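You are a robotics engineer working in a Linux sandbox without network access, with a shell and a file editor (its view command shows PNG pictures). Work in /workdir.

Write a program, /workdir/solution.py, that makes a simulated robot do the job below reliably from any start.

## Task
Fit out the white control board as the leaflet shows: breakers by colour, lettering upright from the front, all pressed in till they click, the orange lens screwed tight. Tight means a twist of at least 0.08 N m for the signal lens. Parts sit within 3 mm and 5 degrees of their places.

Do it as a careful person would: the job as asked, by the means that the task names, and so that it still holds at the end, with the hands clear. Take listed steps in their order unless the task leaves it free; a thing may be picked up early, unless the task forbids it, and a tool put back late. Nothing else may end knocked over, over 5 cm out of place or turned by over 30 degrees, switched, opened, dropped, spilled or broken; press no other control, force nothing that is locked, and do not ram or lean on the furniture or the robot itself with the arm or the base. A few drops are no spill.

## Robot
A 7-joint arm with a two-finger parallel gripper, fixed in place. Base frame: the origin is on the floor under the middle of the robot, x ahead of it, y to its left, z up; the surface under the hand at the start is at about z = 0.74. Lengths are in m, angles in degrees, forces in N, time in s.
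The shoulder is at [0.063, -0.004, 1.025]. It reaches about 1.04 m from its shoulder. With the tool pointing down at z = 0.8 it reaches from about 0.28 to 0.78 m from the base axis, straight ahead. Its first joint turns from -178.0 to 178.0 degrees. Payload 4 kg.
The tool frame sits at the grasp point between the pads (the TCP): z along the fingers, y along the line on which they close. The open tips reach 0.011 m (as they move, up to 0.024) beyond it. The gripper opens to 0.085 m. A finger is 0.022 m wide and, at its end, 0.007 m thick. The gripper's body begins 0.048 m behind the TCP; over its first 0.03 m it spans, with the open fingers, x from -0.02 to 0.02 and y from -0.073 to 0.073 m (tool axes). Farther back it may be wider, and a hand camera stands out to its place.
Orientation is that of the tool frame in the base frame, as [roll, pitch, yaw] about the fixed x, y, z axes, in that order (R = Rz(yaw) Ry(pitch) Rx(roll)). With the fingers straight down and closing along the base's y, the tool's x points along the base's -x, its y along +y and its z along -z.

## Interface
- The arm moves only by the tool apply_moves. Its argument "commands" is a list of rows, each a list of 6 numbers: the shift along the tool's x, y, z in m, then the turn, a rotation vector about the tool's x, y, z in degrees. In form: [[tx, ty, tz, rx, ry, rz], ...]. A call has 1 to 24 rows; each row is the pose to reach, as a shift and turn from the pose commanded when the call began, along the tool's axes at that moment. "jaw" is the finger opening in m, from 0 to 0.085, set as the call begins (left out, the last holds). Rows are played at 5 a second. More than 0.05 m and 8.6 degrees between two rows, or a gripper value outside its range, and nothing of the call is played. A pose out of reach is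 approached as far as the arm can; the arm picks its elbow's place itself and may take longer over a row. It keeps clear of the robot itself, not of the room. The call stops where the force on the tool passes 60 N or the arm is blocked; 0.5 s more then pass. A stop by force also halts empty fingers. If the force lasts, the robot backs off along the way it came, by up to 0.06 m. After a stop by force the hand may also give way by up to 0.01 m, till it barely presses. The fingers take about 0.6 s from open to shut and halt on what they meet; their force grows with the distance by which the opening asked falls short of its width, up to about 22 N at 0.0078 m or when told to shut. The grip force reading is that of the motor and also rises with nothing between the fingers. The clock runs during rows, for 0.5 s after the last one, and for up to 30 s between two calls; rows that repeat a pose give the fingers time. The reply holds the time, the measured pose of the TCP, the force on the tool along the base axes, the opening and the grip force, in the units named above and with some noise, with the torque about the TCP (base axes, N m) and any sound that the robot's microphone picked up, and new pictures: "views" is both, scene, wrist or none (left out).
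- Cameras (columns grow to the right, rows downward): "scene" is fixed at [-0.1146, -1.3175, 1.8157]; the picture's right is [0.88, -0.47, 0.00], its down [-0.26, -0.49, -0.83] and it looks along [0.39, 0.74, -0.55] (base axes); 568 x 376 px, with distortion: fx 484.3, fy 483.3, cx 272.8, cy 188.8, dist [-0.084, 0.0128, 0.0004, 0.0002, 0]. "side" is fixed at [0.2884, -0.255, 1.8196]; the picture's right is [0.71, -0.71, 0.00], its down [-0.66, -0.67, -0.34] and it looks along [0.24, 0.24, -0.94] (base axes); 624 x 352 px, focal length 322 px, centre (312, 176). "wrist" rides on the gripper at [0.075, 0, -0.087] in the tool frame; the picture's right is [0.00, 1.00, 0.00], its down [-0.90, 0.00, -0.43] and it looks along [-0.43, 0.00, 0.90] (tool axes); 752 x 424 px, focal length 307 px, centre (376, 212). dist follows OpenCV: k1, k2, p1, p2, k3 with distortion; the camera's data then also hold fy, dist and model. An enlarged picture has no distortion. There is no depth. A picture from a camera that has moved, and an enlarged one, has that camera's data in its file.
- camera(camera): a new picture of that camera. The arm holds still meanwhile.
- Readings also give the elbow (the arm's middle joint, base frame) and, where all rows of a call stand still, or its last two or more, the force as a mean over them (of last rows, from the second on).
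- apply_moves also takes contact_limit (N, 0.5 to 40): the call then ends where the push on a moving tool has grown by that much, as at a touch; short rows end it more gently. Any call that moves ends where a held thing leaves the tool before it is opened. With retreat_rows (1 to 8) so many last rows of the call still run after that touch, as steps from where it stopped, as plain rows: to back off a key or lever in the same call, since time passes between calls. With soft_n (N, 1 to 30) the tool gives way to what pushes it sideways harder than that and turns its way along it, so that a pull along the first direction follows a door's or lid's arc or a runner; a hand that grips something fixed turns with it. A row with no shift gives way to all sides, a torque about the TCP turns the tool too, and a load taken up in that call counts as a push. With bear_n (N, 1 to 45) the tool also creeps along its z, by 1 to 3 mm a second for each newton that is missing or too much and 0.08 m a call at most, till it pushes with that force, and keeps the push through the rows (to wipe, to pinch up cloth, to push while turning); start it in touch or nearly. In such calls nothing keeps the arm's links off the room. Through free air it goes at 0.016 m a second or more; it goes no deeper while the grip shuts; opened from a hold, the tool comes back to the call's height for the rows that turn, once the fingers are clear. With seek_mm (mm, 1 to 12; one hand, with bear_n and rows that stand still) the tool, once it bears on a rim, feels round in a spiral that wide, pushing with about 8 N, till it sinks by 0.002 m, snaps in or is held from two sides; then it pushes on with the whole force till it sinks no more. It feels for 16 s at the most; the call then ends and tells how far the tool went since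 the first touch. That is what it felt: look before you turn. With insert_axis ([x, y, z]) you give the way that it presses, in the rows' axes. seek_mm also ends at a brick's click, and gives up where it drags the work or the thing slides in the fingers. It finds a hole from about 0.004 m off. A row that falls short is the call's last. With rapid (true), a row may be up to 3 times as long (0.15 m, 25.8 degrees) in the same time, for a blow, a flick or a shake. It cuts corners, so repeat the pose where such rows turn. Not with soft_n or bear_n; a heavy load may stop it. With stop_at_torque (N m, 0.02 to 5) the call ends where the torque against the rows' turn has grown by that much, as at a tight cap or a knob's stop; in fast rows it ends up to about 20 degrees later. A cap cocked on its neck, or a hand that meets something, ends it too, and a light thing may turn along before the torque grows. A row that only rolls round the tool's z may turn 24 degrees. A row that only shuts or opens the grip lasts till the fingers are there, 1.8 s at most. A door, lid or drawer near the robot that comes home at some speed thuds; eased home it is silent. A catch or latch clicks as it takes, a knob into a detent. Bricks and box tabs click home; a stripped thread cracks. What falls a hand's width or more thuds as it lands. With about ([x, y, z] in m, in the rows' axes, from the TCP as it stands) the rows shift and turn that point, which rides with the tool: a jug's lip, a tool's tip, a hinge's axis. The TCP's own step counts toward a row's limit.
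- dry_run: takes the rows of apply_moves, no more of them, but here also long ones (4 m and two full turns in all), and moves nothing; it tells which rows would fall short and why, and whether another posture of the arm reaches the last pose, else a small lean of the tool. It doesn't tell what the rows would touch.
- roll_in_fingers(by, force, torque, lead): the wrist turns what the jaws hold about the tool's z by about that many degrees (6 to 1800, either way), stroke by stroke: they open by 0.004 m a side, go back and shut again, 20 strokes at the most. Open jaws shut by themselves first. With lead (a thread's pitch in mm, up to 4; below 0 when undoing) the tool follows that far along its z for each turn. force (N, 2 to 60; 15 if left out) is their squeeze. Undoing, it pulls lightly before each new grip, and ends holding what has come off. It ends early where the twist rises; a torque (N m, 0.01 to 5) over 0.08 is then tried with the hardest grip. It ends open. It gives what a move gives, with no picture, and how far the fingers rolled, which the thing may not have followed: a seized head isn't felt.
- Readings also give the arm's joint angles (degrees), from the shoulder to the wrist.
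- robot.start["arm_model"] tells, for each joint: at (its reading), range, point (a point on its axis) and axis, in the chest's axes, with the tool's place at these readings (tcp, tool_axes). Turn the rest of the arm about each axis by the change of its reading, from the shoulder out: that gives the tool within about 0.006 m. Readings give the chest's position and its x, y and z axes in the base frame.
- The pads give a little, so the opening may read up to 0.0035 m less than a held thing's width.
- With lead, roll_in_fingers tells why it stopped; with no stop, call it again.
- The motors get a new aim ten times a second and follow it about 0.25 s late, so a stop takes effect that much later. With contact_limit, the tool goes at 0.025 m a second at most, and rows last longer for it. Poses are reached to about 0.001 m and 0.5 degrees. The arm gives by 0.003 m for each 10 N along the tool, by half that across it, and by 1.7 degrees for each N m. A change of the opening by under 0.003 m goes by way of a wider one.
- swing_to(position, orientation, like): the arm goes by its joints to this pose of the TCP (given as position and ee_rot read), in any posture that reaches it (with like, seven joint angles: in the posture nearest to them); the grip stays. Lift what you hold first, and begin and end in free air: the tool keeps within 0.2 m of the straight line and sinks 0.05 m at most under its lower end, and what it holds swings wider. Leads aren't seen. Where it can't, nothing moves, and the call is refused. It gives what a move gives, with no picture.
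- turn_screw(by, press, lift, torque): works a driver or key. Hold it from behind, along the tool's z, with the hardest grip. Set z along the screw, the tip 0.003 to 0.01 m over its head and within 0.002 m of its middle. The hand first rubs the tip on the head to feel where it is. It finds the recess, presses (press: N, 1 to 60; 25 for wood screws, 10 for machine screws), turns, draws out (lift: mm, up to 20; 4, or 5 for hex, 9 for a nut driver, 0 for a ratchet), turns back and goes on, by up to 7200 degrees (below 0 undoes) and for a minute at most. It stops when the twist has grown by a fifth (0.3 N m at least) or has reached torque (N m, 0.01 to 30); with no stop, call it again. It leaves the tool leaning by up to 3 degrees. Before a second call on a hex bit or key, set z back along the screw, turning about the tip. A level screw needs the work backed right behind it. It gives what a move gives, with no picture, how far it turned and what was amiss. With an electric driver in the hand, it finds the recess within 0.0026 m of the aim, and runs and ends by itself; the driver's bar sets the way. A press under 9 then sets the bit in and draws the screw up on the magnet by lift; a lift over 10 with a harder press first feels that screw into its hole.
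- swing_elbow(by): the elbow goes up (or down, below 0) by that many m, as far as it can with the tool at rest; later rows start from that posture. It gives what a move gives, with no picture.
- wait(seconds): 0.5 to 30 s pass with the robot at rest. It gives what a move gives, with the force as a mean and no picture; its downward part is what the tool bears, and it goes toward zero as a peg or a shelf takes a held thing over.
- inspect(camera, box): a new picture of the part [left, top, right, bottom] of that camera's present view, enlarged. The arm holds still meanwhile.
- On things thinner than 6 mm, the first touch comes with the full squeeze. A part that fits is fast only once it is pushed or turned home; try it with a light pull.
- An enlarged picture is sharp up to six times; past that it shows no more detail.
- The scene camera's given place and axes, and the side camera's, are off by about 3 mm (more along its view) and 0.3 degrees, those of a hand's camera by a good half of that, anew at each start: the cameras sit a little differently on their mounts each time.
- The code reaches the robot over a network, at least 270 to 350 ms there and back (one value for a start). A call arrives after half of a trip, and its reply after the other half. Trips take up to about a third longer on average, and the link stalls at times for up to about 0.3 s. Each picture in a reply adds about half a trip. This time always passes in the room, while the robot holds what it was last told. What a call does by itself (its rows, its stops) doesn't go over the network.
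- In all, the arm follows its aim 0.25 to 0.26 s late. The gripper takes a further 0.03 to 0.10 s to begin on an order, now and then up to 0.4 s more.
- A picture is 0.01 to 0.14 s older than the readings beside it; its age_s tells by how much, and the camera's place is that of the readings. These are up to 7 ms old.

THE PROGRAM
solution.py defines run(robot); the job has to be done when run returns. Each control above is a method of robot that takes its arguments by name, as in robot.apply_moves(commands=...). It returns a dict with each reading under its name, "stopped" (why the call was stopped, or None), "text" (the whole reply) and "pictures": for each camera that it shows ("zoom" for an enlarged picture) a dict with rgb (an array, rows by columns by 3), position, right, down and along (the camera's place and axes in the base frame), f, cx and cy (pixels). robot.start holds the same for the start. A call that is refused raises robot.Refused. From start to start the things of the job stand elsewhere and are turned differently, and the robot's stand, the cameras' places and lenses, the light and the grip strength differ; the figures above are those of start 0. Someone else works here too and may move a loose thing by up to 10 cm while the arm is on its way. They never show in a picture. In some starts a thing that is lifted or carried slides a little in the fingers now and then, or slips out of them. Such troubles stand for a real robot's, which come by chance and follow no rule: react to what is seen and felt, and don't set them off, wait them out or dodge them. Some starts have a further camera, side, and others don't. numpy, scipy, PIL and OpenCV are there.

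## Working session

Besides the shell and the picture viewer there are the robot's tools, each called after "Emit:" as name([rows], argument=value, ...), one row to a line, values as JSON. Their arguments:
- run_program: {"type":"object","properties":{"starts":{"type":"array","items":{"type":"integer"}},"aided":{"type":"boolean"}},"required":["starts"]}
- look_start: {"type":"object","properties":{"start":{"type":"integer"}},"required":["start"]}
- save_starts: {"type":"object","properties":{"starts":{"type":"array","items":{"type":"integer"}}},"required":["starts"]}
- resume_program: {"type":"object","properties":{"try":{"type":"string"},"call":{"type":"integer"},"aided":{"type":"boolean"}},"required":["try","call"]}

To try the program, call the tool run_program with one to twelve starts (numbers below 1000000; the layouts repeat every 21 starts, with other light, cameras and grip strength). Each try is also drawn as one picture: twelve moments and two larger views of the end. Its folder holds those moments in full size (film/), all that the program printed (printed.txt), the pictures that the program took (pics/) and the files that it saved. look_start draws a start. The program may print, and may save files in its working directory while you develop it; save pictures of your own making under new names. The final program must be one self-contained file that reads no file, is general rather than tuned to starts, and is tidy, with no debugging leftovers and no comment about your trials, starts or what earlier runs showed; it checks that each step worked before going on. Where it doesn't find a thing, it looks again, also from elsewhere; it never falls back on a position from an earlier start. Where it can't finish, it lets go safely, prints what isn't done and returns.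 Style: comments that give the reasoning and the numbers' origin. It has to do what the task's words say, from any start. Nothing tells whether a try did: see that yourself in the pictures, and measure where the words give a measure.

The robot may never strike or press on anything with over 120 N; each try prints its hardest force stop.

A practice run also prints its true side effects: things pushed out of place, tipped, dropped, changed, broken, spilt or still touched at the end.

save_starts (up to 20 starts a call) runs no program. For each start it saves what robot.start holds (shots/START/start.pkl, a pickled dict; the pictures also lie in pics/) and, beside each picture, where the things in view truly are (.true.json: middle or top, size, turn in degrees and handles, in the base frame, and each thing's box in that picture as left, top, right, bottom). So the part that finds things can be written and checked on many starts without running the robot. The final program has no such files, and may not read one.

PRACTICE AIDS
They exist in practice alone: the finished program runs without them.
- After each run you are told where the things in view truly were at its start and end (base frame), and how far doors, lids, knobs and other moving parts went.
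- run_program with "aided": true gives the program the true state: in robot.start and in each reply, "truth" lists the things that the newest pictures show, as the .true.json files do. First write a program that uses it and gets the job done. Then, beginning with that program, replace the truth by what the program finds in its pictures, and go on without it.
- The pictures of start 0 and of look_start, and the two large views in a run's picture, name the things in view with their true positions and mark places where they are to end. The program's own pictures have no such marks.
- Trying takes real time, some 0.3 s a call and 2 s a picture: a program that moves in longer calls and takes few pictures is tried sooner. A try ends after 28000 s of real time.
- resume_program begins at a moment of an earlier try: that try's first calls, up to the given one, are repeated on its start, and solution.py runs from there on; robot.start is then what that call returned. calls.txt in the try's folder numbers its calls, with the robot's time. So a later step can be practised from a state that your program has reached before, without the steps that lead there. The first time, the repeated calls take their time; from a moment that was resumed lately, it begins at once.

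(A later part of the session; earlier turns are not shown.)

```bash
cd /workdir; wc -l src/*.py dev/rec.py; cat src/a_base.py src/b_models.py
```

```text
   267 src/a_base.py
   294 src/b_models.py
   222 src/c_sight.py
    75 src/d_board.py
   306 src/e_parts.py
   310 src/f_plan.py
   361 src/g_hand.py
   184 src/h_job.py
    70 dev/rec.py
  2089 total
"""Fit out the control board as its leaflet shows.

The hand camera finds the board and the loose parts by fitting models of them
to its pictures. Each part is then gripped, measured again in the fingers, set
into its place and pressed till it clicks; the lens is screwed on instead.

Lengths are in mm and angles in degrees; only the Arm class talks metres.
A pose is a 4 x 4 matrix, and most helpers also take a stack of them.
"""
import itertools

import cv2
import numpy as np
from scipy.spatial.transform import Rotation

EX, EY, EZ = np.eye(3)


class Trouble(Exception):
    """A step did not work; the message says what was seen or felt."""


# ---------------------------------------------------------------- geometry

def turn(vector):
    """Rotation matrix of a rotation vector in degrees."""
    vector = np.array(vector, float)
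    flat = Rotation.from_rotvec(vector.reshape(-1, 3), degrees=True)
    return flat.as_matrix().reshape(vector.shape[:-1] + (3, 3))


def turn_vector(R):
    return Rotation.from_matrix(np.array(R)).as_rotvec(degrees=True)


def about(axis, angle):
    return turn(np.asarray(angle, float)[..., None] * axis)


def pose(R=np.eye(3), p=np.zeros(3)):
    R, p = np.asarray(R, float), np.asarray(p, float)
    T = np.zeros(np.broadcast_shapes(R.shape[:-2], p.shape[:-1]) + (4, 4))
    T[..., :3, :3], T[..., :3, 3], T[..., 3, 3] = R, p, 1
    return T


def inverse(T):
    R = np.swapaxes(T[..., :3, :3], -1, -2)
    return pose(R, -(R @ T[..., :3, 3:])[..., 0])


def place(T, points):
    """Points of a frame, seen from outside it."""
    return points @ np.swapaxes(T[..., :3, :3], -1, -2) + T[..., None, :3, 3]


def shifted(T, by):
    return pose(T[..., :3, :3], T[..., :3, 3] + by)


def turned(T, R, pivot):
    """T turned by R (outer axes) about a point."""
    arm = (T[..., :3, 3] - pivot)[..., None]
    return pose(R @ T[..., :3, :3], pivot + (R @ arm)[..., 0])


def length(v):
    return np.linalg.norm(v, axis=-1)


def unit(v):
    return v / np.maximum(length(v), 1e-9)[..., None]


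def angle_between(a, b):
    return np.degrees(np.arctan2(length(np.cross(a, b)), np.sum(a * b, -1)))


def swing(a, b):
    """Rotation vector of the shortest turn from direction a to direction b."""
    return unit(np.cross(a, b)) * angle_between(a, b)[..., None]


def difference(A, B):
    """How far two poses are apart, in mm and in degrees."""
    return (length(A[:3, 3] - B[:3, 3]),
            length(turn_vector(A[:3, :3].T @ B[:3, :3])))


def wrap(angle):
    return (angle + 180) % 360 - 180


def nudged(T, step):
    """T shifted, and turned about its own origin, both along the outer axes."""
    return pose(turn(step[3:]) @ T[:3, :3], T[:3, 3] + step[:3])


def nearest_on(path, T):
    """The pose on a path of rows that lies nearest to T."""
    starts, legs = path[:-1, :3, 3], np.diff(path[:, :3, 3], axis=0)
    t = np.clip(np.sum((T[:3, 3] - starts) * legs, 1) / (length(legs) ** 2 + 1e-9), 0, 1)
    points = starts + legs * t[:, None]
    row = length(points - T[:3, 3]).argmin()
    return pose(path[row + 1, :3, :3], points[row])


# --------------------------------------------------------------------- arm

# Link lengths as the arm model at the start gives them.
SHOULDER = np.array([60.0, 0.0, 1025.0])
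UPPER_ARM, FOREARM, WRIST_TO_TCP = 420.8, 314.3, 309.5
# The stated 0.78 m with the tool down puts the wrist 725 mm from the shoulder;
# a little is kept in hand for corrections.
REACH = 717.0
# Joints 6 and 7 end at 117 and 175 degrees.
BEND_LIMIT, ROLL_LIMIT = 108.0, 165.0
TOOL_DOWN = np.diag([-1.0, 1.0, -1.0])
# Just under the 50 mm and 8.6 degrees that a row may take.
ROW_MM, ROW_DEG, ROWS_A_CALL = 47.0, 8.2, 24


def tool_down(yaw, pitch=0.0):
    """Fingers down; a positive pitch tips them away from the camera's side."""
    return about(EZ, yaw) @ about(EY, -pitch) @ TOOL_DOWN


def wrist_of(T):
    return T[..., :3, 3] - WRIST_TO_TCP * T[..., :3, 2] - SHOULDER


def wrist_joints(T):
    """Joints 6 and 7 for a tool pose, with the elbow straight up."""
    wrist = wrist_of(T)
    span = np.clip(length(wrist), 200, UPPER_ARM + FOREARM - 0.1)
    ahead = unit(wrist)
    up = unit(EZ - ahead * ahead[..., 2:])
    along = (span ** 2 + UPPER_ARM ** 2 - FOREARM ** 2) / (2 * span)
    rise = np.sqrt(UPPER_ARM ** 2 - along ** 2)
    forearm = unit(ahead * (span - along)[..., None] - up * rise[..., None])
    hinge = np.cross(T[..., :3, 2], forearm)
    roll = np.arctan2(-np.sum(hinge * T[..., :3, 0], -1),
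                      np.sum(hinge * T[..., :3, 1], -1))
    return angle_between(forearm, T[..., :3, 2]), np.degrees(roll)


def reachable(T, slack=0.0):
    bend, roll = wrist_joints(T)
    return ((length(wrist_of(T)) <= REACH + slack) & (np.abs(roll) <= ROLL_LIMIT + slack)
            & (bend <= BEND_LIMIT + slack) & (bend >= 15 - slack))


def within_reach(T):
    """T drawn towards the shoulder, at its height, till the arm reaches it."""
    wrist = wrist_of(T)
    room = np.sqrt(np.maximum(REACH ** 2 - wrist[..., 2] ** 2, 0))
    level = wrist * [1, 1, 0]
    return shifted(T, -unit(level) * np.maximum(length(level) - room, 0)[..., None])


def lean_and_yaw(T):
    lean = swing(-EZ, T[:3, 2])
    upright = turn(-lean) @ T[:3, :3] @ TOOL_DOWN
    return lean, np.degrees(np.arctan2(upright[1, 0], upright[0, 0]))


def line(A, B, roll=None, step=ROW_MM):
    """Row poses from A to B. Given joint 7 at A, the hand yaws the way round
    that keeps that joint furthest from its ends; otherwise the short way."""
    (lean_a, yaw_a), (lean_b, yaw_b) = lean_and_yaw(A), lean_and_yaw(B)
    shift, tip = B[:3, 3] - A[:3, 3], lean_b - lean_a
    short = wrap(yaw_b - yaw_a)

    def rows(yaw):
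        # Lean and yaw partly add up, by the sine of half the lean.
        mix = np.sin(np.radians(max(length(lean_a), length(lean_b))) / 2)
        sweep = np.sqrt(tip @ tip + yaw ** 2 + 2 * mix * length(tip) * abs(yaw))
        count = int(np.ceil(max(length(shift) / step, sweep / ROW_DEG, 1e-6)))
        t = np.arange(1, count + 1) / count
        R = turn(lean_a + tip * t[:, None]) @ about(EZ, yaw_a + yaw * t) @ TOOL_DOWN
        return pose(R, A[:3, 3] + shift * t[:, None])

    if roll is None:
        return rows(short)
    ways = [rows(short), rows(short - np.copysign(360, short))]
    return min(ways, key=lambda way: abs(roll_after(way, roll)))


def roll_after(path, roll):
    """Joint 7 at the end of a path that begins with it at roll."""
    return np.unwrap(np.r_[roll, wrist_joints(path)[1]], period=360)[-1]


class Arm:
    """The robot's calls, in mm and in base-frame poses.

    Rows count from the commanded pose, which no reading gives, so it is carried
    along here as the aim."""

    def __init__(self, robot):
        self.robot = robot
        self.sounds = []
        self.note(robot.start)
        self.aim = self.pose

    def note(self, reply):
        self.reply = reply
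        R = Rotation.from_euler('xyz', reply['ee_rot'], degrees=True).as_matrix()
        self.pose = pose(R, 1000 * np.array(reply['position']))
        self.opening = 1000 * reply['opening']
        self.force = np.array(reply.get('mean force', reply['force']))
        self.roll = reply['joint angles'][6]
        self.stopped = reply.get('stopped') or next((key for key in reply if 'out of reach' in key), None)
        if reply.get('heard'):
            self.sounds.append(str(reply['heard']))

    def heard(self, sound):
        return any(sound in entry for entry in self.sounds)

    def play(self, path, hold=0, jaw=None, picture=False, **options):
        """Play poses as rows. Returns why the robot stopped early, or None."""
        path = list(path) + [path[-1]] * hold
        if jaw is not None:
            options['jaw'] = float(np.clip(jaw, 0, 85)) / 1000
        while path:
            chunk, path = np.array(path[:ROWS_A_CALL]), path[ROWS_A_CALL:]
            steps = inverse(self.aim) @ chunk
            rows = np.c_[steps[:, :3, 3] / 1000, turn_vector(steps[:, :3, :3])]
            views = 'wrist' if picture and not path else 'none'
            self.note(self.robot.apply_moves(commands=rows.tolist(), views=views, **options))
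            if self.stopped:
                on_line = "on the row's line" in self.stopped
                self.aim = nearest_on(np.r_[self.aim[None], chunk], self.pose) if on_line else self.pose
                break
            self.aim = chunk[-1]
        return self.stopped

    def move(self, goal, step=ROW_MM, **options):
        return self.play(line(self.aim, goal, step=step), **options)

    def shift(self, by, **options):
        return self.move(shifted(self.aim, by), **options)

    def set_jaw(self, opening):
        return self.play([self.aim], jaw=opening)

    def take_bearing(self):
        """Friction leaves the tool up to 1.5 mm off the commanded pose, by much the
        same as long as it keeps its direction. Counting the next rows from where it
        truly is takes that error out."""
        self.aim = self.pose

    def swing_to(self, goal):
        """Go by the joints, into the elbow-up posture that the plans assume."""
        bend, roll = wrist_joints(goal)
        heading = np.degrees(np.arctan2(*wrist_of(goal)[1::-1]))
        self.note(self.robot.swing_to(
            position=(goal[:3, 3] / 1000).tolist(),
            orientation=Rotation.from_matrix(goal[:3, :3]).as_euler('xyz', degrees=True).tolist(),
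            like=[float(heading), 20, 0, 70, 0, float(bend), float(roll)]))
        self.aim = self.pose

    def raise_elbow(self):
        """The elbow drifts sideways as the hand turns, and takes joint 7 along."""
        if abs(wrap(self.roll - wrist_joints(self.pose)[1])) > 15:
            self.note(self.robot.swing_elbow(by=0.3))
            self.aim = self.pose


# ------------------------------------------------------------------ models

# How each surface looks once the picture is balanced so that the grey table
# reads (1, 1, 1): its red, green and blue when lit from above, the spread of
# its hue, and the least and most brightness that shade and gloss give it.
PALETTE = {
    'table': ((1.00, 1.00, 1.00), 0.016, 0.58, 1.25),
    'wood': ((1.36, 1.13, 0.80), 0.022, 0.55, 1.25),
    'white': ((1.70, 1.67, 1.61), 0.020, 0.62, 1.25),
    'black': ((0.45, 0.44, 0.44), 0.030, 0.30, 1.50),
    'grey': ((1.03, 1.04, 1.10), 0.018, 0.40, 1.35),
    'metal': ((1.00, 1.00, 1.02), 0.028, 0.35, 1.80),
    'fins': ((1.00, 1.00, 1.00), 0.028, 0.80, 2.00),
    'red': ((1.32, 0.42, 0.46), 0.060, 0.50, 1.50),
    'orange': ((1.86, 0.94, 0.32), 0.045, 0.33, 1.40),
    'yellow': ((1.88, 1.50, 0.36), 0.042, 0.33, 1.40),
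    'green': ((0.54, 1.20, 0.59), 0.050, 0.33, 1.45),
    'blue': ((0.42, 0.57, 1.32), 0.055, 0.35, 1.50),
    'purple': ((0.77, 0.64, 1.18), 0.035, 0.35, 1.50),
}
COLOUR = {name: index for index, name in enumerate(PALETTE)}
CORNERS = np.array(list(itertools.product((-1.0, 1.0), repeat=3)))


class Piece:
    """A convex piece of one colour, given by points on its hull.
    A trim piece (port, fin, dot) sits on its part's top face."""

    def __init__(self, colour, cloud, trim=False):
        self.colour, self.cloud, self.trim = COLOUR[colour], np.array(cloud, float), trim
        low, high = self.cloud.min(0), self.cloud.max(0)
        self.centre, self.half = (low + high) / 2, (high - low) / 2
        # Trim counts for more: it alone tells a part's front from its back.
        self.sharp, self.weight = True, 4 if trim else 1


def block(colour, centre, size, radius=0.0, trim=False):
    """A box with its edges rounded."""
    inner = CORNERS * (np.array(size) / 2 - radius)
    if radius:
        octant = unit(np.array(list(itertools.product((0.0, 1.0), repeat=3))[1:]))
        inner = (inner[:, None] + radius * CORNERS[:, None] * octant).reshape(-1, 3)
    return Piece(colour, inner + centre, trim)


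def round_piece(colour, x, y, profile, sides=24, trim=False):
    """An upright solid of revolution from (radius, height) pairs."""
    angles = np.arange(sides) * 2 * np.pi / sides
    return Piece(colour, [(x + r * np.cos(a), y + r * np.sin(a), z)
                          for r, z in profile for a in angles], trim)


class Boxes:
    """Oriented boxes: what can be bumped into, and what hides things."""

    def __init__(self, poses=(), halves=()):
        self.poses = np.reshape(poses, (-1, 4, 4))
        self.halves = np.reshape(halves, (-1, 3))

    @staticmethod
    def round(pieces):
        return Boxes([pose(p=p.centre) for p in pieces], [p.half for p in pieces])

    def __add__(self, other):
        return Boxes(np.r_[self.poses, other.poses], np.r_[self.halves, other.halves])

    def at(self, T):
        return Boxes(T @ self.poses, self.halves)

    def corners(self):
        return place(self.poses, CORNERS * self.halves[:, None])

    def near(self, point, radius):
        local = place(inverse(self.poses), point[None])[:, 0]
        keep = length(np.maximum(np.abs(local) - self.halves, 0)) < radius
        return Boxes(self.poses[keep], self.halves[keep])

    def hide(self, eye, points, shrink):
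        """Which points lie behind one of the boxes, each a little shrunk."""
        into = inverse(self.poses)
        start = place(into, eye[None])
        ray = place(into, points) - start
        ray[ray == 0] = 1e-9
        half = np.maximum(self.halves - shrink, 0)[:, None]
        a, b = (-half - start) / ray, (half - start) / ray
        enter, leave = np.minimum(a, b).max(-1), np.maximum(a, b).min(-1)
        return ((enter < leave) & (enter < 1) & (leave > 0)).any(0)

    def clearance(self, movers, poses, cap=12.0):
        """For each pose of the moving boxes, the least gap to these, up to cap.
        The gap between two boxes is taken along their best separating axis."""
        moved = poses[:, None] @ movers.poses
        extent = (np.abs(moved[..., :3, :3]) @ movers.halves[..., None])[..., 0]
        own_extent = (np.abs(self.poses[:, :3, :3]) @ self.halves[..., None])[..., 0]
        apart = np.abs(moved[:, :, None, :3, 3] - self.poses[:, :3, 3]) - extent[:, :, None] - own_extent
        which, mover, own = np.nonzero(apart.max(-1) < cap)
        relative = inverse(self.poses)[own] @ moved[which, mover]
        theirs = np.swapaxes(relative[:, :3, :3], 1, 2)
        ours = np.broadcast_to(np.eye(3), theirs.shape)
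        across = np.cross(ours[:, :, None], theirs[:, None]).reshape(-1, 9, 3)
        axes = np.concatenate([ours, theirs, np.where(length(across)[..., None] > 0.05, unit(across), EZ)], 1)
        gaps = (np.abs(axes @ relative[:, :3, 3:]) - np.abs(axes) @ self.halves[own][..., None]
                - np.abs(axes @ relative[:, :3, :3]) @ movers.halves[mover][..., None])
        least = np.full(len(poses), cap)
        np.minimum.at(least, which, gaps[..., 0].max(1))
        return least


class Model:
    """A kind of part. Its origin is the middle of the body; z is up and x runs
    along the lettering. Sizes were measured in close pictures."""

    def __init__(self, name, pieces, key, twins):
        self.name, self.pieces, self.key = name, pieces, COLOUR[key]
        self.half = pieces[0].half
        self.boxes = Boxes.round([p for p in pieces if not p.trim])
        self.cloud = np.vstack([p.cloud for p in pieces])
        self.foot, self.top = self.cloud[:, 2].min(), self.cloud[:, 2].max()
        # Turns about z that leave the part looking the same.
        self.twins = pose(about(EZ, np.arange(twins) * 360 / twins))
        self.is_round = twins > 2
        self.spread_spots()

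    def spread_spots(self):
        """Spots all over the surface, each with its normal, colour and weight."""
        spots = []
        for piece in self.pieces:
            if self.is_round:
                spots += self.round_spots(piece)
                continue
            pitch = 3.5 if piece.weight > 1 else max(4.0, length(self.half) / 6.5)
            for axis, sign in [(2, 1)] if piece.trim else itertools.product(range(3), (-1, 1)):
                counts = np.maximum(np.round(2 * piece.half / pitch), 1).astype(int)
                counts[axis] = 1
                cells = 2 * piece.half / counts
                weight = np.prod(np.delete(cells, axis)) * piece.weight
                normal = sign * np.eye(3)[axis]
                for cell in np.ndindex(*counts):
                    spot = piece.centre - piece.half + cells * np.add(cell, 0.5)
                    spot += normal * piece.half
                    probe = spot + 0.2 * normal
                    if not any(np.all(np.abs(probe - other.centre) < other.half)
                               for other in self.pieces):
                        spots.append((*spot, *normal, piece.colour, weight))
        spots = np.array(spots, np.float32)
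        self.spots, self.normals = spots[:, :3], spots[:, 3:6]
        self.spot_colours, self.weights = spots[:, 6].astype(int), spots[:, 7]

    @staticmethod
    def round_spots(piece):
        """The corner points of a round piece serve as its spots."""
        area = 4 * np.pi * piece.half[0] * piece.half[2] / len(piece.cloud[::2])
        return [(*(0.95 * p), *unit(p), piece.colour, area) for p in piece.cloud[::2]]


def module(name, colour, size, ports, key):
    """A box with a row of ports along the front of its top face."""
    pitch = (size[0] - 12) / len(ports)
    trim = [block(port, ((i - (len(ports) - 1) / 2) * pitch, 9 - size[1] / 2, size[2] / 2 + 0.5),
                  (pitch - 3, 9, 1), trim=True) for i, port in enumerate(ports)]
    return Model(name, [block(colour, (0, 0, 0), size, 2.7)] + trim, key, 1)


def controller():
    fins = block('fins', (0, 0, 12), (32, 28, 4), trim=True)
    # Seven fins side by side: a patch to know it by, but no outline to fit.
    fins.sharp, fins.weight = False, 1
    dots = [round_piece('red' if x * y > 0 else 'fins', x, y, [(3.5, 10), (3.5, 11.5)], 12, True)
            for x in (-27, 27) for y in (-8, 8)]
    return Model('speed controller', [block('black', (0, 0, 0), (70, 34, 20), 2.5), fins] + dots,
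                 'red', 2)


def breaker(colour):
    return Model(colour + ' breaker',
                 [block(colour, (0, 0, 0), (30, 10, 26), 1.8),
                  block('metal', (0, 0, -17), (22, 4, 8)),
                  block(colour, (0, 0, -16), (8, 5, 6))], colour, 2)


def lens():
    profile = [(8, -18.5), (16, -18.5), (16, -12), (16, -6.5), (15.6, -1), (15.2, 4), (15, 9),
               (13.2, 13), (9.2, 16.5), (2, 18.5)]
    return Model('signal lens', [round_piece('orange', 0, 0, profile, 25)], 'orange', 12)


COMPUTER = module('computer', 'grey', (84, 56, 24), ('black', 'yellow', 'black', 'green'), 'green')
REGULATOR = module('regulator', 'blue', (44, 32, 20), ('white', 'red'), 'blue')
RADIO = module('radio', 'purple', (70, 44, 20), ('white', 'white', 'black'), 'purple')
LENS, CONTROLLER = lens(), controller()
ORANGE, GREEN, YELLOW = (breaker(colour) for colour in ('orange', 'green', 'yellow'))
BREAKERS = (ORANGE, GREEN, YELLOW)

# The board's frame has its origin on the white plate under the middle of the
# power block, x away from the side marked FRONT and y to the left.
PLATE_Z, WOOD_TOP, TABLE_TOP = 759.0, -8.0, -19.0
FRAME_HEIGHT, SLOT_TOP, SOCKET = 6.0, 22.0, (126.0, -143.0)


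class Seat:
    """Where a part is to go: its pose there and the height of the rim that its
    foot has to pass, both in the board's frame. The kinds are frame, slot and
    socket, and holder and bench for setting things aside."""

    def __init__(self, kind, model, x, y, foot, rim, R=np.eye(3)):
        self.kind, self.model, self.foot, self.rim = kind, model, foot, rim
        self.pose = pose(R, (x, y, foot - (model.cloud @ R[2]).min()))

    def __str__(self):
        return '%s for the %s at (%.0f, %.0f)' % (self.model.name, self.kind, *self.pose[:2, 3])


def leaflet_steps():
    """The leaflet's steps in their order, with its plan of breaker colours.
    Lettering runs along -y, which is upright from the front."""
    def framed(model, x, y):
        return Seat('frame', model, x, y, 0.5, FRAME_HEIGHT, about(EZ, -90))

    def slotted(model, *spots):
        return [Seat('slot', model, x, y, 14.5, SLOT_TOP) for x, y in spots]

    return ([framed(COMPUTER, 126, 122), framed(REGULATOR, 126, 32), framed(RADIO, 126, -52),
             Seat('socket', LENS, *SOCKET, 13, 26)]
            + [framed(CONTROLLER, x, y) for x in (32, -34) for y in (122, -122)]
            + slotted(ORANGE, (30, 39), (30, -39), (-30, 39), (-30, -39))
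            + slotted(GREEN, (30, 13), (-30, -13))
            + slotted(YELLOW, (30, -13), (-30, 13)))


def holder_seats(model):
    return [Seat('holder', model, x, y, WOOD_TOP + 2, WOOD_TOP + 10) for x, y in HOLDERS]


SEATS = leaflet_steps()
# The breakers come in holders on the wood, four on either side of the plate.
HOLDERS = [(-68, side * y) for side in (1, -1) for y in (235, 275, 315, 355)]
BREAKER_SPOTS = np.array([seat.pose for seat in holder_seats(ORANGE) + SEATS if seat.model in BREAKERS])


def frame_walls(seat):
    """A frame's four walls: 3 mm thick, 0.3 mm off the part, chamfered inside."""
    half = seat.model.half[1::-1] + 0.3
    section = [(0, 0), (3, 0), (3, FRAME_HEIGHT), (1.2, FRAME_HEIGHT), (0, FRAME_HEIGHT - 1.8)]
    walls = []
    for axis, sign in itertools.product((0, 1), (-1, 1)):
        cloud = np.array([(sign * (half[axis] + out), end * (half[1 - axis] + 3), z)
                          for out, z in section for end in (-1, 1)])
        walls.append(Piece('black', cloud[:, [axis, 1 - axis, 2]] + [*seat.pose[:2, 3], 0]))
    return walls


WOOD = block('wood', (40, 0, -13.5), (300, 800, 11))
PLATE = block('white', (46, 0, -4), (228, 360, 8))
# Black on white, these give the sharpest edges that the board has.
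LANDMARKS = ([wall for seat in SEATS if seat.kind == 'frame' for wall in frame_walls(seat)]
             + [block('black', (0, 0, 6), (112, 112, 12), 2.0)])
FITTINGS = ([block('black', (*seat.pose[:2, 3], 17), (32.4, 14.6, 10))
             for seat in SEATS if seat.model in BREAKERS]
            + [block('black', (x, y, -3), (32.4, 14.6, 10)) for x, y in HOLDERS]
            + [round_piece('black', *SOCKET, [(18, 0), (18, 11)]),
               round_piece('black', *SOCKET, [(10, 11), (10, 19)]),
               round_piece('white', *SOCKET, [(5, 19), (5, 26)])])
FIXTURES = [WOOD, PLATE] + LANDMARKS + FITTINGS


def finger_tip(opening):
    """How far the tips reach past the TCP. They swing on 57.5 mm links, which
    gives the stated 11 mm when open and 24 mm when shut."""
    return 11 + np.sqrt(57.5 ** 2 - (opening / 2 - 5.7) ** 2) - 44


def span(x, y, z):
    """Centre and half size of the box between three pairs of bounds."""
    bounds = np.array([x, y, z], float)
    return bounds.mean(1), np.abs(bounds[:, 1] - bounds[:, 0]) / 2


def finger_boxes(opening):
    """Tip, pad and knuckle of either finger, in the tool's frame."""
    tip, inner = finger_tip(opening), opening / 2
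    spans = [span((-wide, wide), (side * inner, side * (inner + thick)), z)
             for side in (-1, 1) for wide, thick, z in (
                 (11, 7, (tip - 6.5, tip)), (11, 13, (tip - 38, tip - 6.5)),
                 (17, 22, (tip - 46, tip - 38)), (20, 33, (tip - 62, tip - 46)))]
    return Boxes([pose(p=c) for c, _ in spans], [h for _, h in spans])


def hand_boxes(opening):
    """The fingers, the gripper's body, the wrist and the camera."""
    spans = [span((-20, 20), (-73, 73), (-78, -48)), span((-46, 46), (-46, 46), (-300, -70)),
             span((-56, -30), (-18, 18), (-125, -83)), span((40, 100), (-47, 47), (-180, -78))]
    return finger_boxes(opening) + Boxes([pose(p=c) for c, _ in spans], [h for _, h in spans])
```

```bash
cd /workdir; cat src/c_sight.py src/d_board.py
```

```text
# ------------------------------------------------------------------- sight

HIDDEN, UNKNOWN = len(PALETTE), len(PALETTE) + 1
LEVELS, LEVEL_STEP = 64, 0.04


def colour_table():
    """Log-likelihood of every quantised colour for every surface. The floor
    keeps glints, print and blur from counting for too much."""
    rgb = (np.indices((LEVELS,) * 3).reshape(3, -1).T + 0.5) * LEVEL_STEP

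    def hue(c):
        return np.stack([c[..., 0] - c[..., 1], c[..., 1] - c[..., 2]], -1) \
            / (c.sum(-1, keepdims=True) + 0.15)

    seen, bright = hue(rgb), rgb.mean(1)
    table = np.zeros((len(PALETTE) + 2, len(rgb)), np.float32)
    for index, (colour, spread, least, most) in enumerate(PALETTE.values()):
        colour = np.array(colour)
        shade = np.log(bright / colour.mean())
        off = np.maximum(np.maximum(np.log(least) - shade, shade - np.log(most)), 0)
        # Grain and quantising blur the hue of dark pixels most, and gloss and
        # blur change how strong a colour is by about a fifth.
        wide = np.hypot(spread, 0.012 / bright)
        shift, strength = seen - hue(colour), length(hue(colour))
        paler = shift @ unit(hue(colour))
        miss = ((length(shift) ** 2 - paler ** 2) / wide ** 2
                + paler ** 2 / (wide ** 2 + (0.2 * strength) ** 2))
        table[index] = np.maximum(-0.5 * miss - 0.5 * (off / 0.1) ** 2, -4)
    # A second half serves where red is burnt out and may truly be any higher.
    cube = table.reshape(len(table), LEVELS, -1)
    burnt = np.maximum.accumulate(cube[:, ::-1], axis=1)[:, ::-1]
    return np.c_[table, burnt.reshape(table.shape)]


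LIKELIHOOD = colour_table()


def hull(uv):
    return cv2.convexHull(uv.astype(np.float32), returnPoints=False)[:, 0]


class View:
    """One picture of the hand camera. Its place is taken from the TCP reading
    and the mount, which the board calibrates, rather than as given."""

    def __init__(self, picture, tool, opening, mount):
        self.rgb, self.f = picture['rgb'], picture['f']
        self.middle = np.array([picture['cx'], picture['cy']]) - 0.5
        self.size = np.array(self.rgb.shape[1::-1])
        self.tool, self.opening = tool, opening
        self.anchor = pose(camera_axes(picture), tool[:3, 3])
        self.remount(mount)
        self.fingers = np.zeros(self.rgb.shape[:2], np.uint8)
        palm = Boxes(pose(p=(0, 0, -55)), (20, 60, 20))
        for corners in (finger_boxes(opening) + palm).at(tool).corners():
            self.fill(self.fingers, corners, 1)

    def remount(self, mount):
        self.pose = self.anchor @ mount
        self.eye = self.pose[:3, 3]
        lens = np.array([[self.f, 0, self.middle[0]], [0, self.f, self.middle[1]], [0, 0, 1]])
        self.matrix = lens @ inverse(self.pose)[:3]

    def project(self, points):
        """Pixel (column, row) and depth."""
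        p = points @ self.matrix[:, :3].T + self.matrix[:, 3]
        depth = np.maximum(p[..., 2], 1.0)
        return p[..., :2] / depth[..., None], depth

    def rays(self, uv):
        """Directions of pixels, one unit deep."""
        flat = (uv - self.middle) / self.f
        return flat @ self.pose[:3, :2].T + self.pose[:3, 2]

    def on_level(self, uv, z):
        rays = self.rays(uv)
        return self.eye + rays * ((z - self.eye[2]) / np.minimum(rays[..., 2], -1e-3))[..., None]

    def shows(self, uv, margin=2):
        inside = np.all((uv >= margin) & (uv <= self.size - 1 - margin), -1)
        u, v = np.moveaxis(np.clip(np.round(uv), 0, self.size - 1).astype(int), -1, 0)
        return inside & (self.fingers[v, u] == 0)

    def fill(self, canvas, cloud, value):
        uv, depth = self.project(cloud)
        if depth.min() > 5:
            cv2.fillConvexPoly(canvas, np.round(uv[hull(uv)] * 8).astype(np.int32),
                               int(value), shift=3)

    def sample(self, image, uv):
        uv = uv.astype(np.float32)
        return cv2.remap(image, uv[..., 0], uv[..., 1], cv2.INTER_LINEAR,
                         borderMode=cv2.BORDER_REPLICATE)

    def settle(self, board, leaflet, tint):
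        """Work out what the picture would show without loose parts, and take
        its exposure from that. Returns the colour of the table in it."""
        self.scenery = np.full(self.rgb.shape[:2], COLOUR['table'], np.uint8)
        grid = np.indices(self.scenery.shape)[::-1].transpose(1, 2, 0)
        spot = place(inverse(board), self.on_level(grid, board[2, 3] + TABLE_TOP))
        self.scenery[(np.abs(spot[..., 1]) > 580) | (np.abs(spot[..., 0] - 15) > 380)] = HIDDEN
        self.scenery[np.all(np.abs(spot[..., :2] - WOOD.centre[:2]) < WOOD.half[:2], -1)] = COLOUR['wood']
        for piece in FIXTURES:
            self.fill(self.scenery, place(board, piece.cloud), piece.colour)
        for corners in leaflet.corners():
            self.fill(self.scenery, corners, UNKNOWN)
        self.scenery[self.fingers > 0] = HIDDEN
        labels, rgb = self.scenery[::4, ::4], self.rgb[::4, ::4]
        plain = labels <= COLOUR['white']
        known = np.array([entry[0] for entry in PALETTE.values()])
        ratios = rgb[plain] / known[labels[plain]] if plain.sum() > 200 else np.full((1, 3), 130.0)
        # The plate is often burnt out, which spoils its hue.
        hues = ratios[labels[plain] != COLOUR['white']] if tint is None else tint[None]
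        tint = np.median(hues / np.maximum(hues.mean(1, keepdims=True), 1), axis=0)
        tint = tint / tint.mean()
        smooth = cv2.GaussianBlur(self.rgb.astype(np.float32), (0, 0), 0.6)
        exposure = (tint * np.median(ratios.mean(1))).astype(np.float32)
        self.image, self.burnt = smooth / exposure, 240 / exposure[0]
        self.codes = self.encode(self.image)
        return tint

    def encode(self, colours):
        """The columns of LIKELIHOOD that these colours fall in."""
        red, green, blue = np.moveaxis(np.clip(colours / LEVEL_STEP, 0, LEVELS - 1).astype(np.int32), -1, 0)
        return (((colours[..., 0] > self.burnt) * LEVELS + red) * LEVELS + green) * LEVELS + blue


def camera_axes(picture):
    u, _, vt = np.linalg.svd(np.c_[picture['right'], picture['down'], picture['along']])
    return u @ vt


def outline(view, pieces, T, spacing):
    """Points on the visible outlines of the pieces, in the model's frame, with
    their outward normals in the picture and their colours."""
    eye = place(inverse(T), view.eye[None])[0]
    drawn = []
    for piece in pieces:
        uv, depth = view.project(place(T, piece.cloud))
        seen_from_above = eye[2] - piece.centre[2] > 0.2 * length(eye)
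        if depth.min() < 20 or (piece.trim and not seen_from_above):
            continue
        ring = hull(uv)
        if len(ring) > 2:
            sides = uv[np.roll(ring, -1)] - uv[ring]
            drawn.append((piece, ring, uv[ring], unit(sides[:, ::-1] * [1, -1]), length(sides),
                          spacing * view.f / depth.mean()))
    found = []
    for piece, ring, corners, normals, sides, step in drawn:
        if not piece.sharp:
            continue
        ends = np.cumsum(sides)
        marks = np.linspace(0, ends[-1], max(int(ends[-1] / max(step, 2)), 8), endpoint=False)
        side = np.searchsorted(ends, marks, 'right')
        t = 1 - (ends[side] - marks) / sides[side]
        a, b = piece.cloud[ring[side]], piece.cloud[np.roll(ring, -1)[side]]
        points = a + (b - a) * t[:, None]
        outside = view.project(place(T, points))[0] + normals[side]
        keep = view.shows(outside)
        for other, _, other_corners, other_normals, _, _ in drawn:
            if other is not piece and (other.trim or not piece.trim):
                offsets = outside @ other_normals.T - np.sum(other_corners * other_normals, 1)
                keep &= offsets.max(1) > 0.5
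        found.append(np.c_[points, normals[side], np.full(len(side), piece.colour)][keep])
    found = np.vstack(found + [np.zeros((0, 6))])
    return found[:, :3], found[:, 3:5], found[:, 5].astype(int)


def find_edges(view, uv, normals, colours, reach):
    """Along each normal, the offset in pixels to the nearest strong step that
    has the right colour inside, and how far that step is to be trusted."""
    step = max(0.5, reach / 16)
    rise, clear = 2, 4
    count = int(np.ceil(reach / step)) + 1
    offsets = np.arange(-count - clear, count + clear + 1) * step
    profile = view.sample(view.image, uv[:, None] + normals[:, None] * offsets[:, None])
    fits = LIKELIHOOD[colours[:, None], view.encode(profile)]

    def at(values, by):
        return values[:, clear + by:values.shape[1] - clear + by]

    slope = length(at(profile, rise) - at(profile, -rise))
    inside, outside = at(fits, -clear), at(fits, clear)
    belief = np.exp(0.4 * inside) / (1 + np.exp(-2 * (inside - outside)))
    score = np.minimum(slope, 0.3 + 0.1 * slope) * belief
    score *= np.exp(-0.5 * (offsets[clear:-clear] / reach) ** 2)
    peak = (slope[:, 1:-1] >= slope[:, :-2]) & (slope[:, 1:-1] > slope[:, 2:])
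    score = score[:, 1:-1] * peak
    best, rows = score.argmax(1) + 1, np.arange(len(uv))
    before, top, after = (slope[rows, best + by] for by in (-1, 0, 1))
    between = np.clip(0.5 * (before - after) / np.minimum(before - 2 * top + after, -1e-6), -1, 1)
    trust = np.clip((score[rows, best - 1] - 0.015) / 0.1, 0, 1)
    return offsets[clear + best] + between * step, trust


def edge_terms(view, pieces, T, reach, blockers, spacing):
    """For outline points: where they are, how their pixel offset to the edge
    found changes as they move, that offset, and a robust weight."""
    points, normals, colours = outline(view, pieces, T, spacing)
    points = place(T, points)
    keep = ~blockers.hide(view.eye, points, 0.5)
    points, normals, colours = points[keep], normals[keep], colours[keep]
    if not len(points):
        return points, points, np.zeros(0), np.zeros(0), np.zeros(0)
    uv, depth = view.project(points)
    scale = view.f / np.median(depth)
    window = max(reach * scale, 2.0)
    # Rounded edges darken, so outlines show about 0.2 mm inside the true ones.
    offset, trust = find_edges(view, uv - 0.2 * scale * normals, normals, colours, window)
    slant = np.sum(normals * (uv - view.middle), 1) / view.f
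    slope = (np.c_[normals, -slant] @ view.pose[:3, :3].T) * (view.f / depth)[:, None]
    # Neither the pixels nor the models are better than this.
    noise = np.hypot(0.35, 0.15 * scale)
    agrees = trust / (1 + (offset / max(noise, window / 3)) ** 2) ** 2
    return points, slope, offset, agrees / noise ** 2, agrees


def motion_columns(points, slope, origin):
    return np.c_[slope, np.radians(np.cross(points - origin, slope))]


# --------------------------------------------------------------- the board

def spot_board(view):
    """The board's rough pose, by matching a drawing of it at every turn against
    the picture laid flat on the plate's level. Also returns the correlation."""
    cell, reach = 4.0, 232
    xs, ys = np.arange(150, 1150, cell), np.arange(-750, 750, cell)
    grid = np.stack(np.broadcast_arrays(xs[:, None], ys, PLATE_Z + 3), -1)
    uv = view.project(grid)[0]
    # Blue sets the plate apart from the wood better than brightness does.
    flat = view.sample(cv2.GaussianBlur(view.rgb[..., 2].astype(np.float32), (0, 0), 1.2), uv)
    seen = view.shows(uv)
    flat[~seen] = np.median(flat[seen])
    best = (-1.0, None)
    for yaw in np.arange(-180, 180, 4.0):
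        drawing = np.full((4 * reach // 2 + 4,) * 2, 0.45, np.float32)
        for piece in [PLATE] + LANDMARKS + FITTINGS[-3:-2]:
            corners = ((piece.cloud - PLATE.centre) @ about(EZ, yaw).T)[:, 1::-1] + reach + 2
            cv2.fillConvexPoly(drawing, np.round(corners[hull(corners)]).astype(np.int32),
                               1.0 if piece is PLATE else 0.25)
        drawing = cv2.resize(drawing, None, fx=1 / cell, fy=1 / cell, interpolation=cv2.INTER_AREA)
        _, score, _, (col, row) = cv2.minMaxLoc(
            cv2.matchTemplate(flat, cv2.GaussianBlur(drawing, (0, 0), 0.8), cv2.TM_CCOEFF_NORMED))
        if score > best[0]:
            middle = np.array([xs[row] + reach, ys[col] + reach, PLATE_Z])
            best = (score, pose(about(EZ, yaw), middle) @ pose(p=PLATE.centre * [-1, -1, 0]))
    return best


def calibrate(views, board, mount):
    """Fit the board's pose and the camera's mount together to the board's
    edges. Turning the hand between views is what tells the two apart.
    Also returns the share of edge points that agree."""
    # Priors: the stated error of the mount; the board lies level on the table.
    firmness = 1 / np.array([50, 50, 1, 0.01, 0.01, 10, 3, 3, 3, 0.3, 0.3, 0.3]) ** 2
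    total = np.zeros(12)
    total[2] = board[2, 3] - PLATE_Z
    for reach in (10, 8, 6, 4, 3, 2, 2, 1.5, 1.5, 1.5):
        normal, pull, shares = np.diag(firmness), -firmness * total, []
        for view in views:
            view.remount(mount)
            points, slope, offset, weight, agrees = edge_terms(view, LANDMARKS, board, reach, Boxes(), 6)
            of_camera = -motion_columns(points, slope, view.eye).reshape(-1, 2, 3) @ view.anchor[:3, :3]
            J = np.c_[motion_columns(points, slope, board[:3, 3]), of_camera.reshape(-1, 6)]
            # Neighbouring points share their errors; a tenth of them count.
            normal += 0.1 * (J.T * weight) @ J
            pull += 0.1 * (J.T * weight) @ offset
            shares += list(agrees)
        step = np.linalg.solve(normal, pull)
        total += step
        board, mount = nudged(board, step[:6]), nudged(mount, step[6:])
    for view in views:
        view.remount(mount)
    return board, mount, np.mean(shares) if shares else 0.0


def find_leaflet(views, board):
    """The leaflet as boxes. The card is 420 mm wide and leans back by 31 degrees
    from a line 215 mm behind the power block; how far to the side it stands is
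    read from the steps in brightness at its two edges."""
    card = pose(about(EY, 31), (215, 0, TABLE_TOP))
    shifts, heights = np.arange(-90, 91, 2.0), np.arange(10, 170, 8.0)
    steps = np.zeros(len(shifts))
    for view, side in itertools.product(views, (-1, 1)):
        bright = []
        for half_width in (206, 214):
            points = np.stack(np.broadcast_arrays(0, shifts[:, None] + side * half_width, heights), -1)
            uv = view.project(place(board @ card, points))[0]
            bright.append(np.where(view.shows(uv), view.sample(view.image, uv).mean(-1), np.nan))
        steps += np.clip(np.nan_to_num(bright[0] - bright[1]), -0.3, 0.3).sum(1)
    middle = shifts[steps.argmax()]
    return Boxes([card @ pose(p=(2, middle, 165)), pose(p=(315, middle, TABLE_TOP))],
                 [(8, 215, 165), (95, 215, 6)]).at(board)
```

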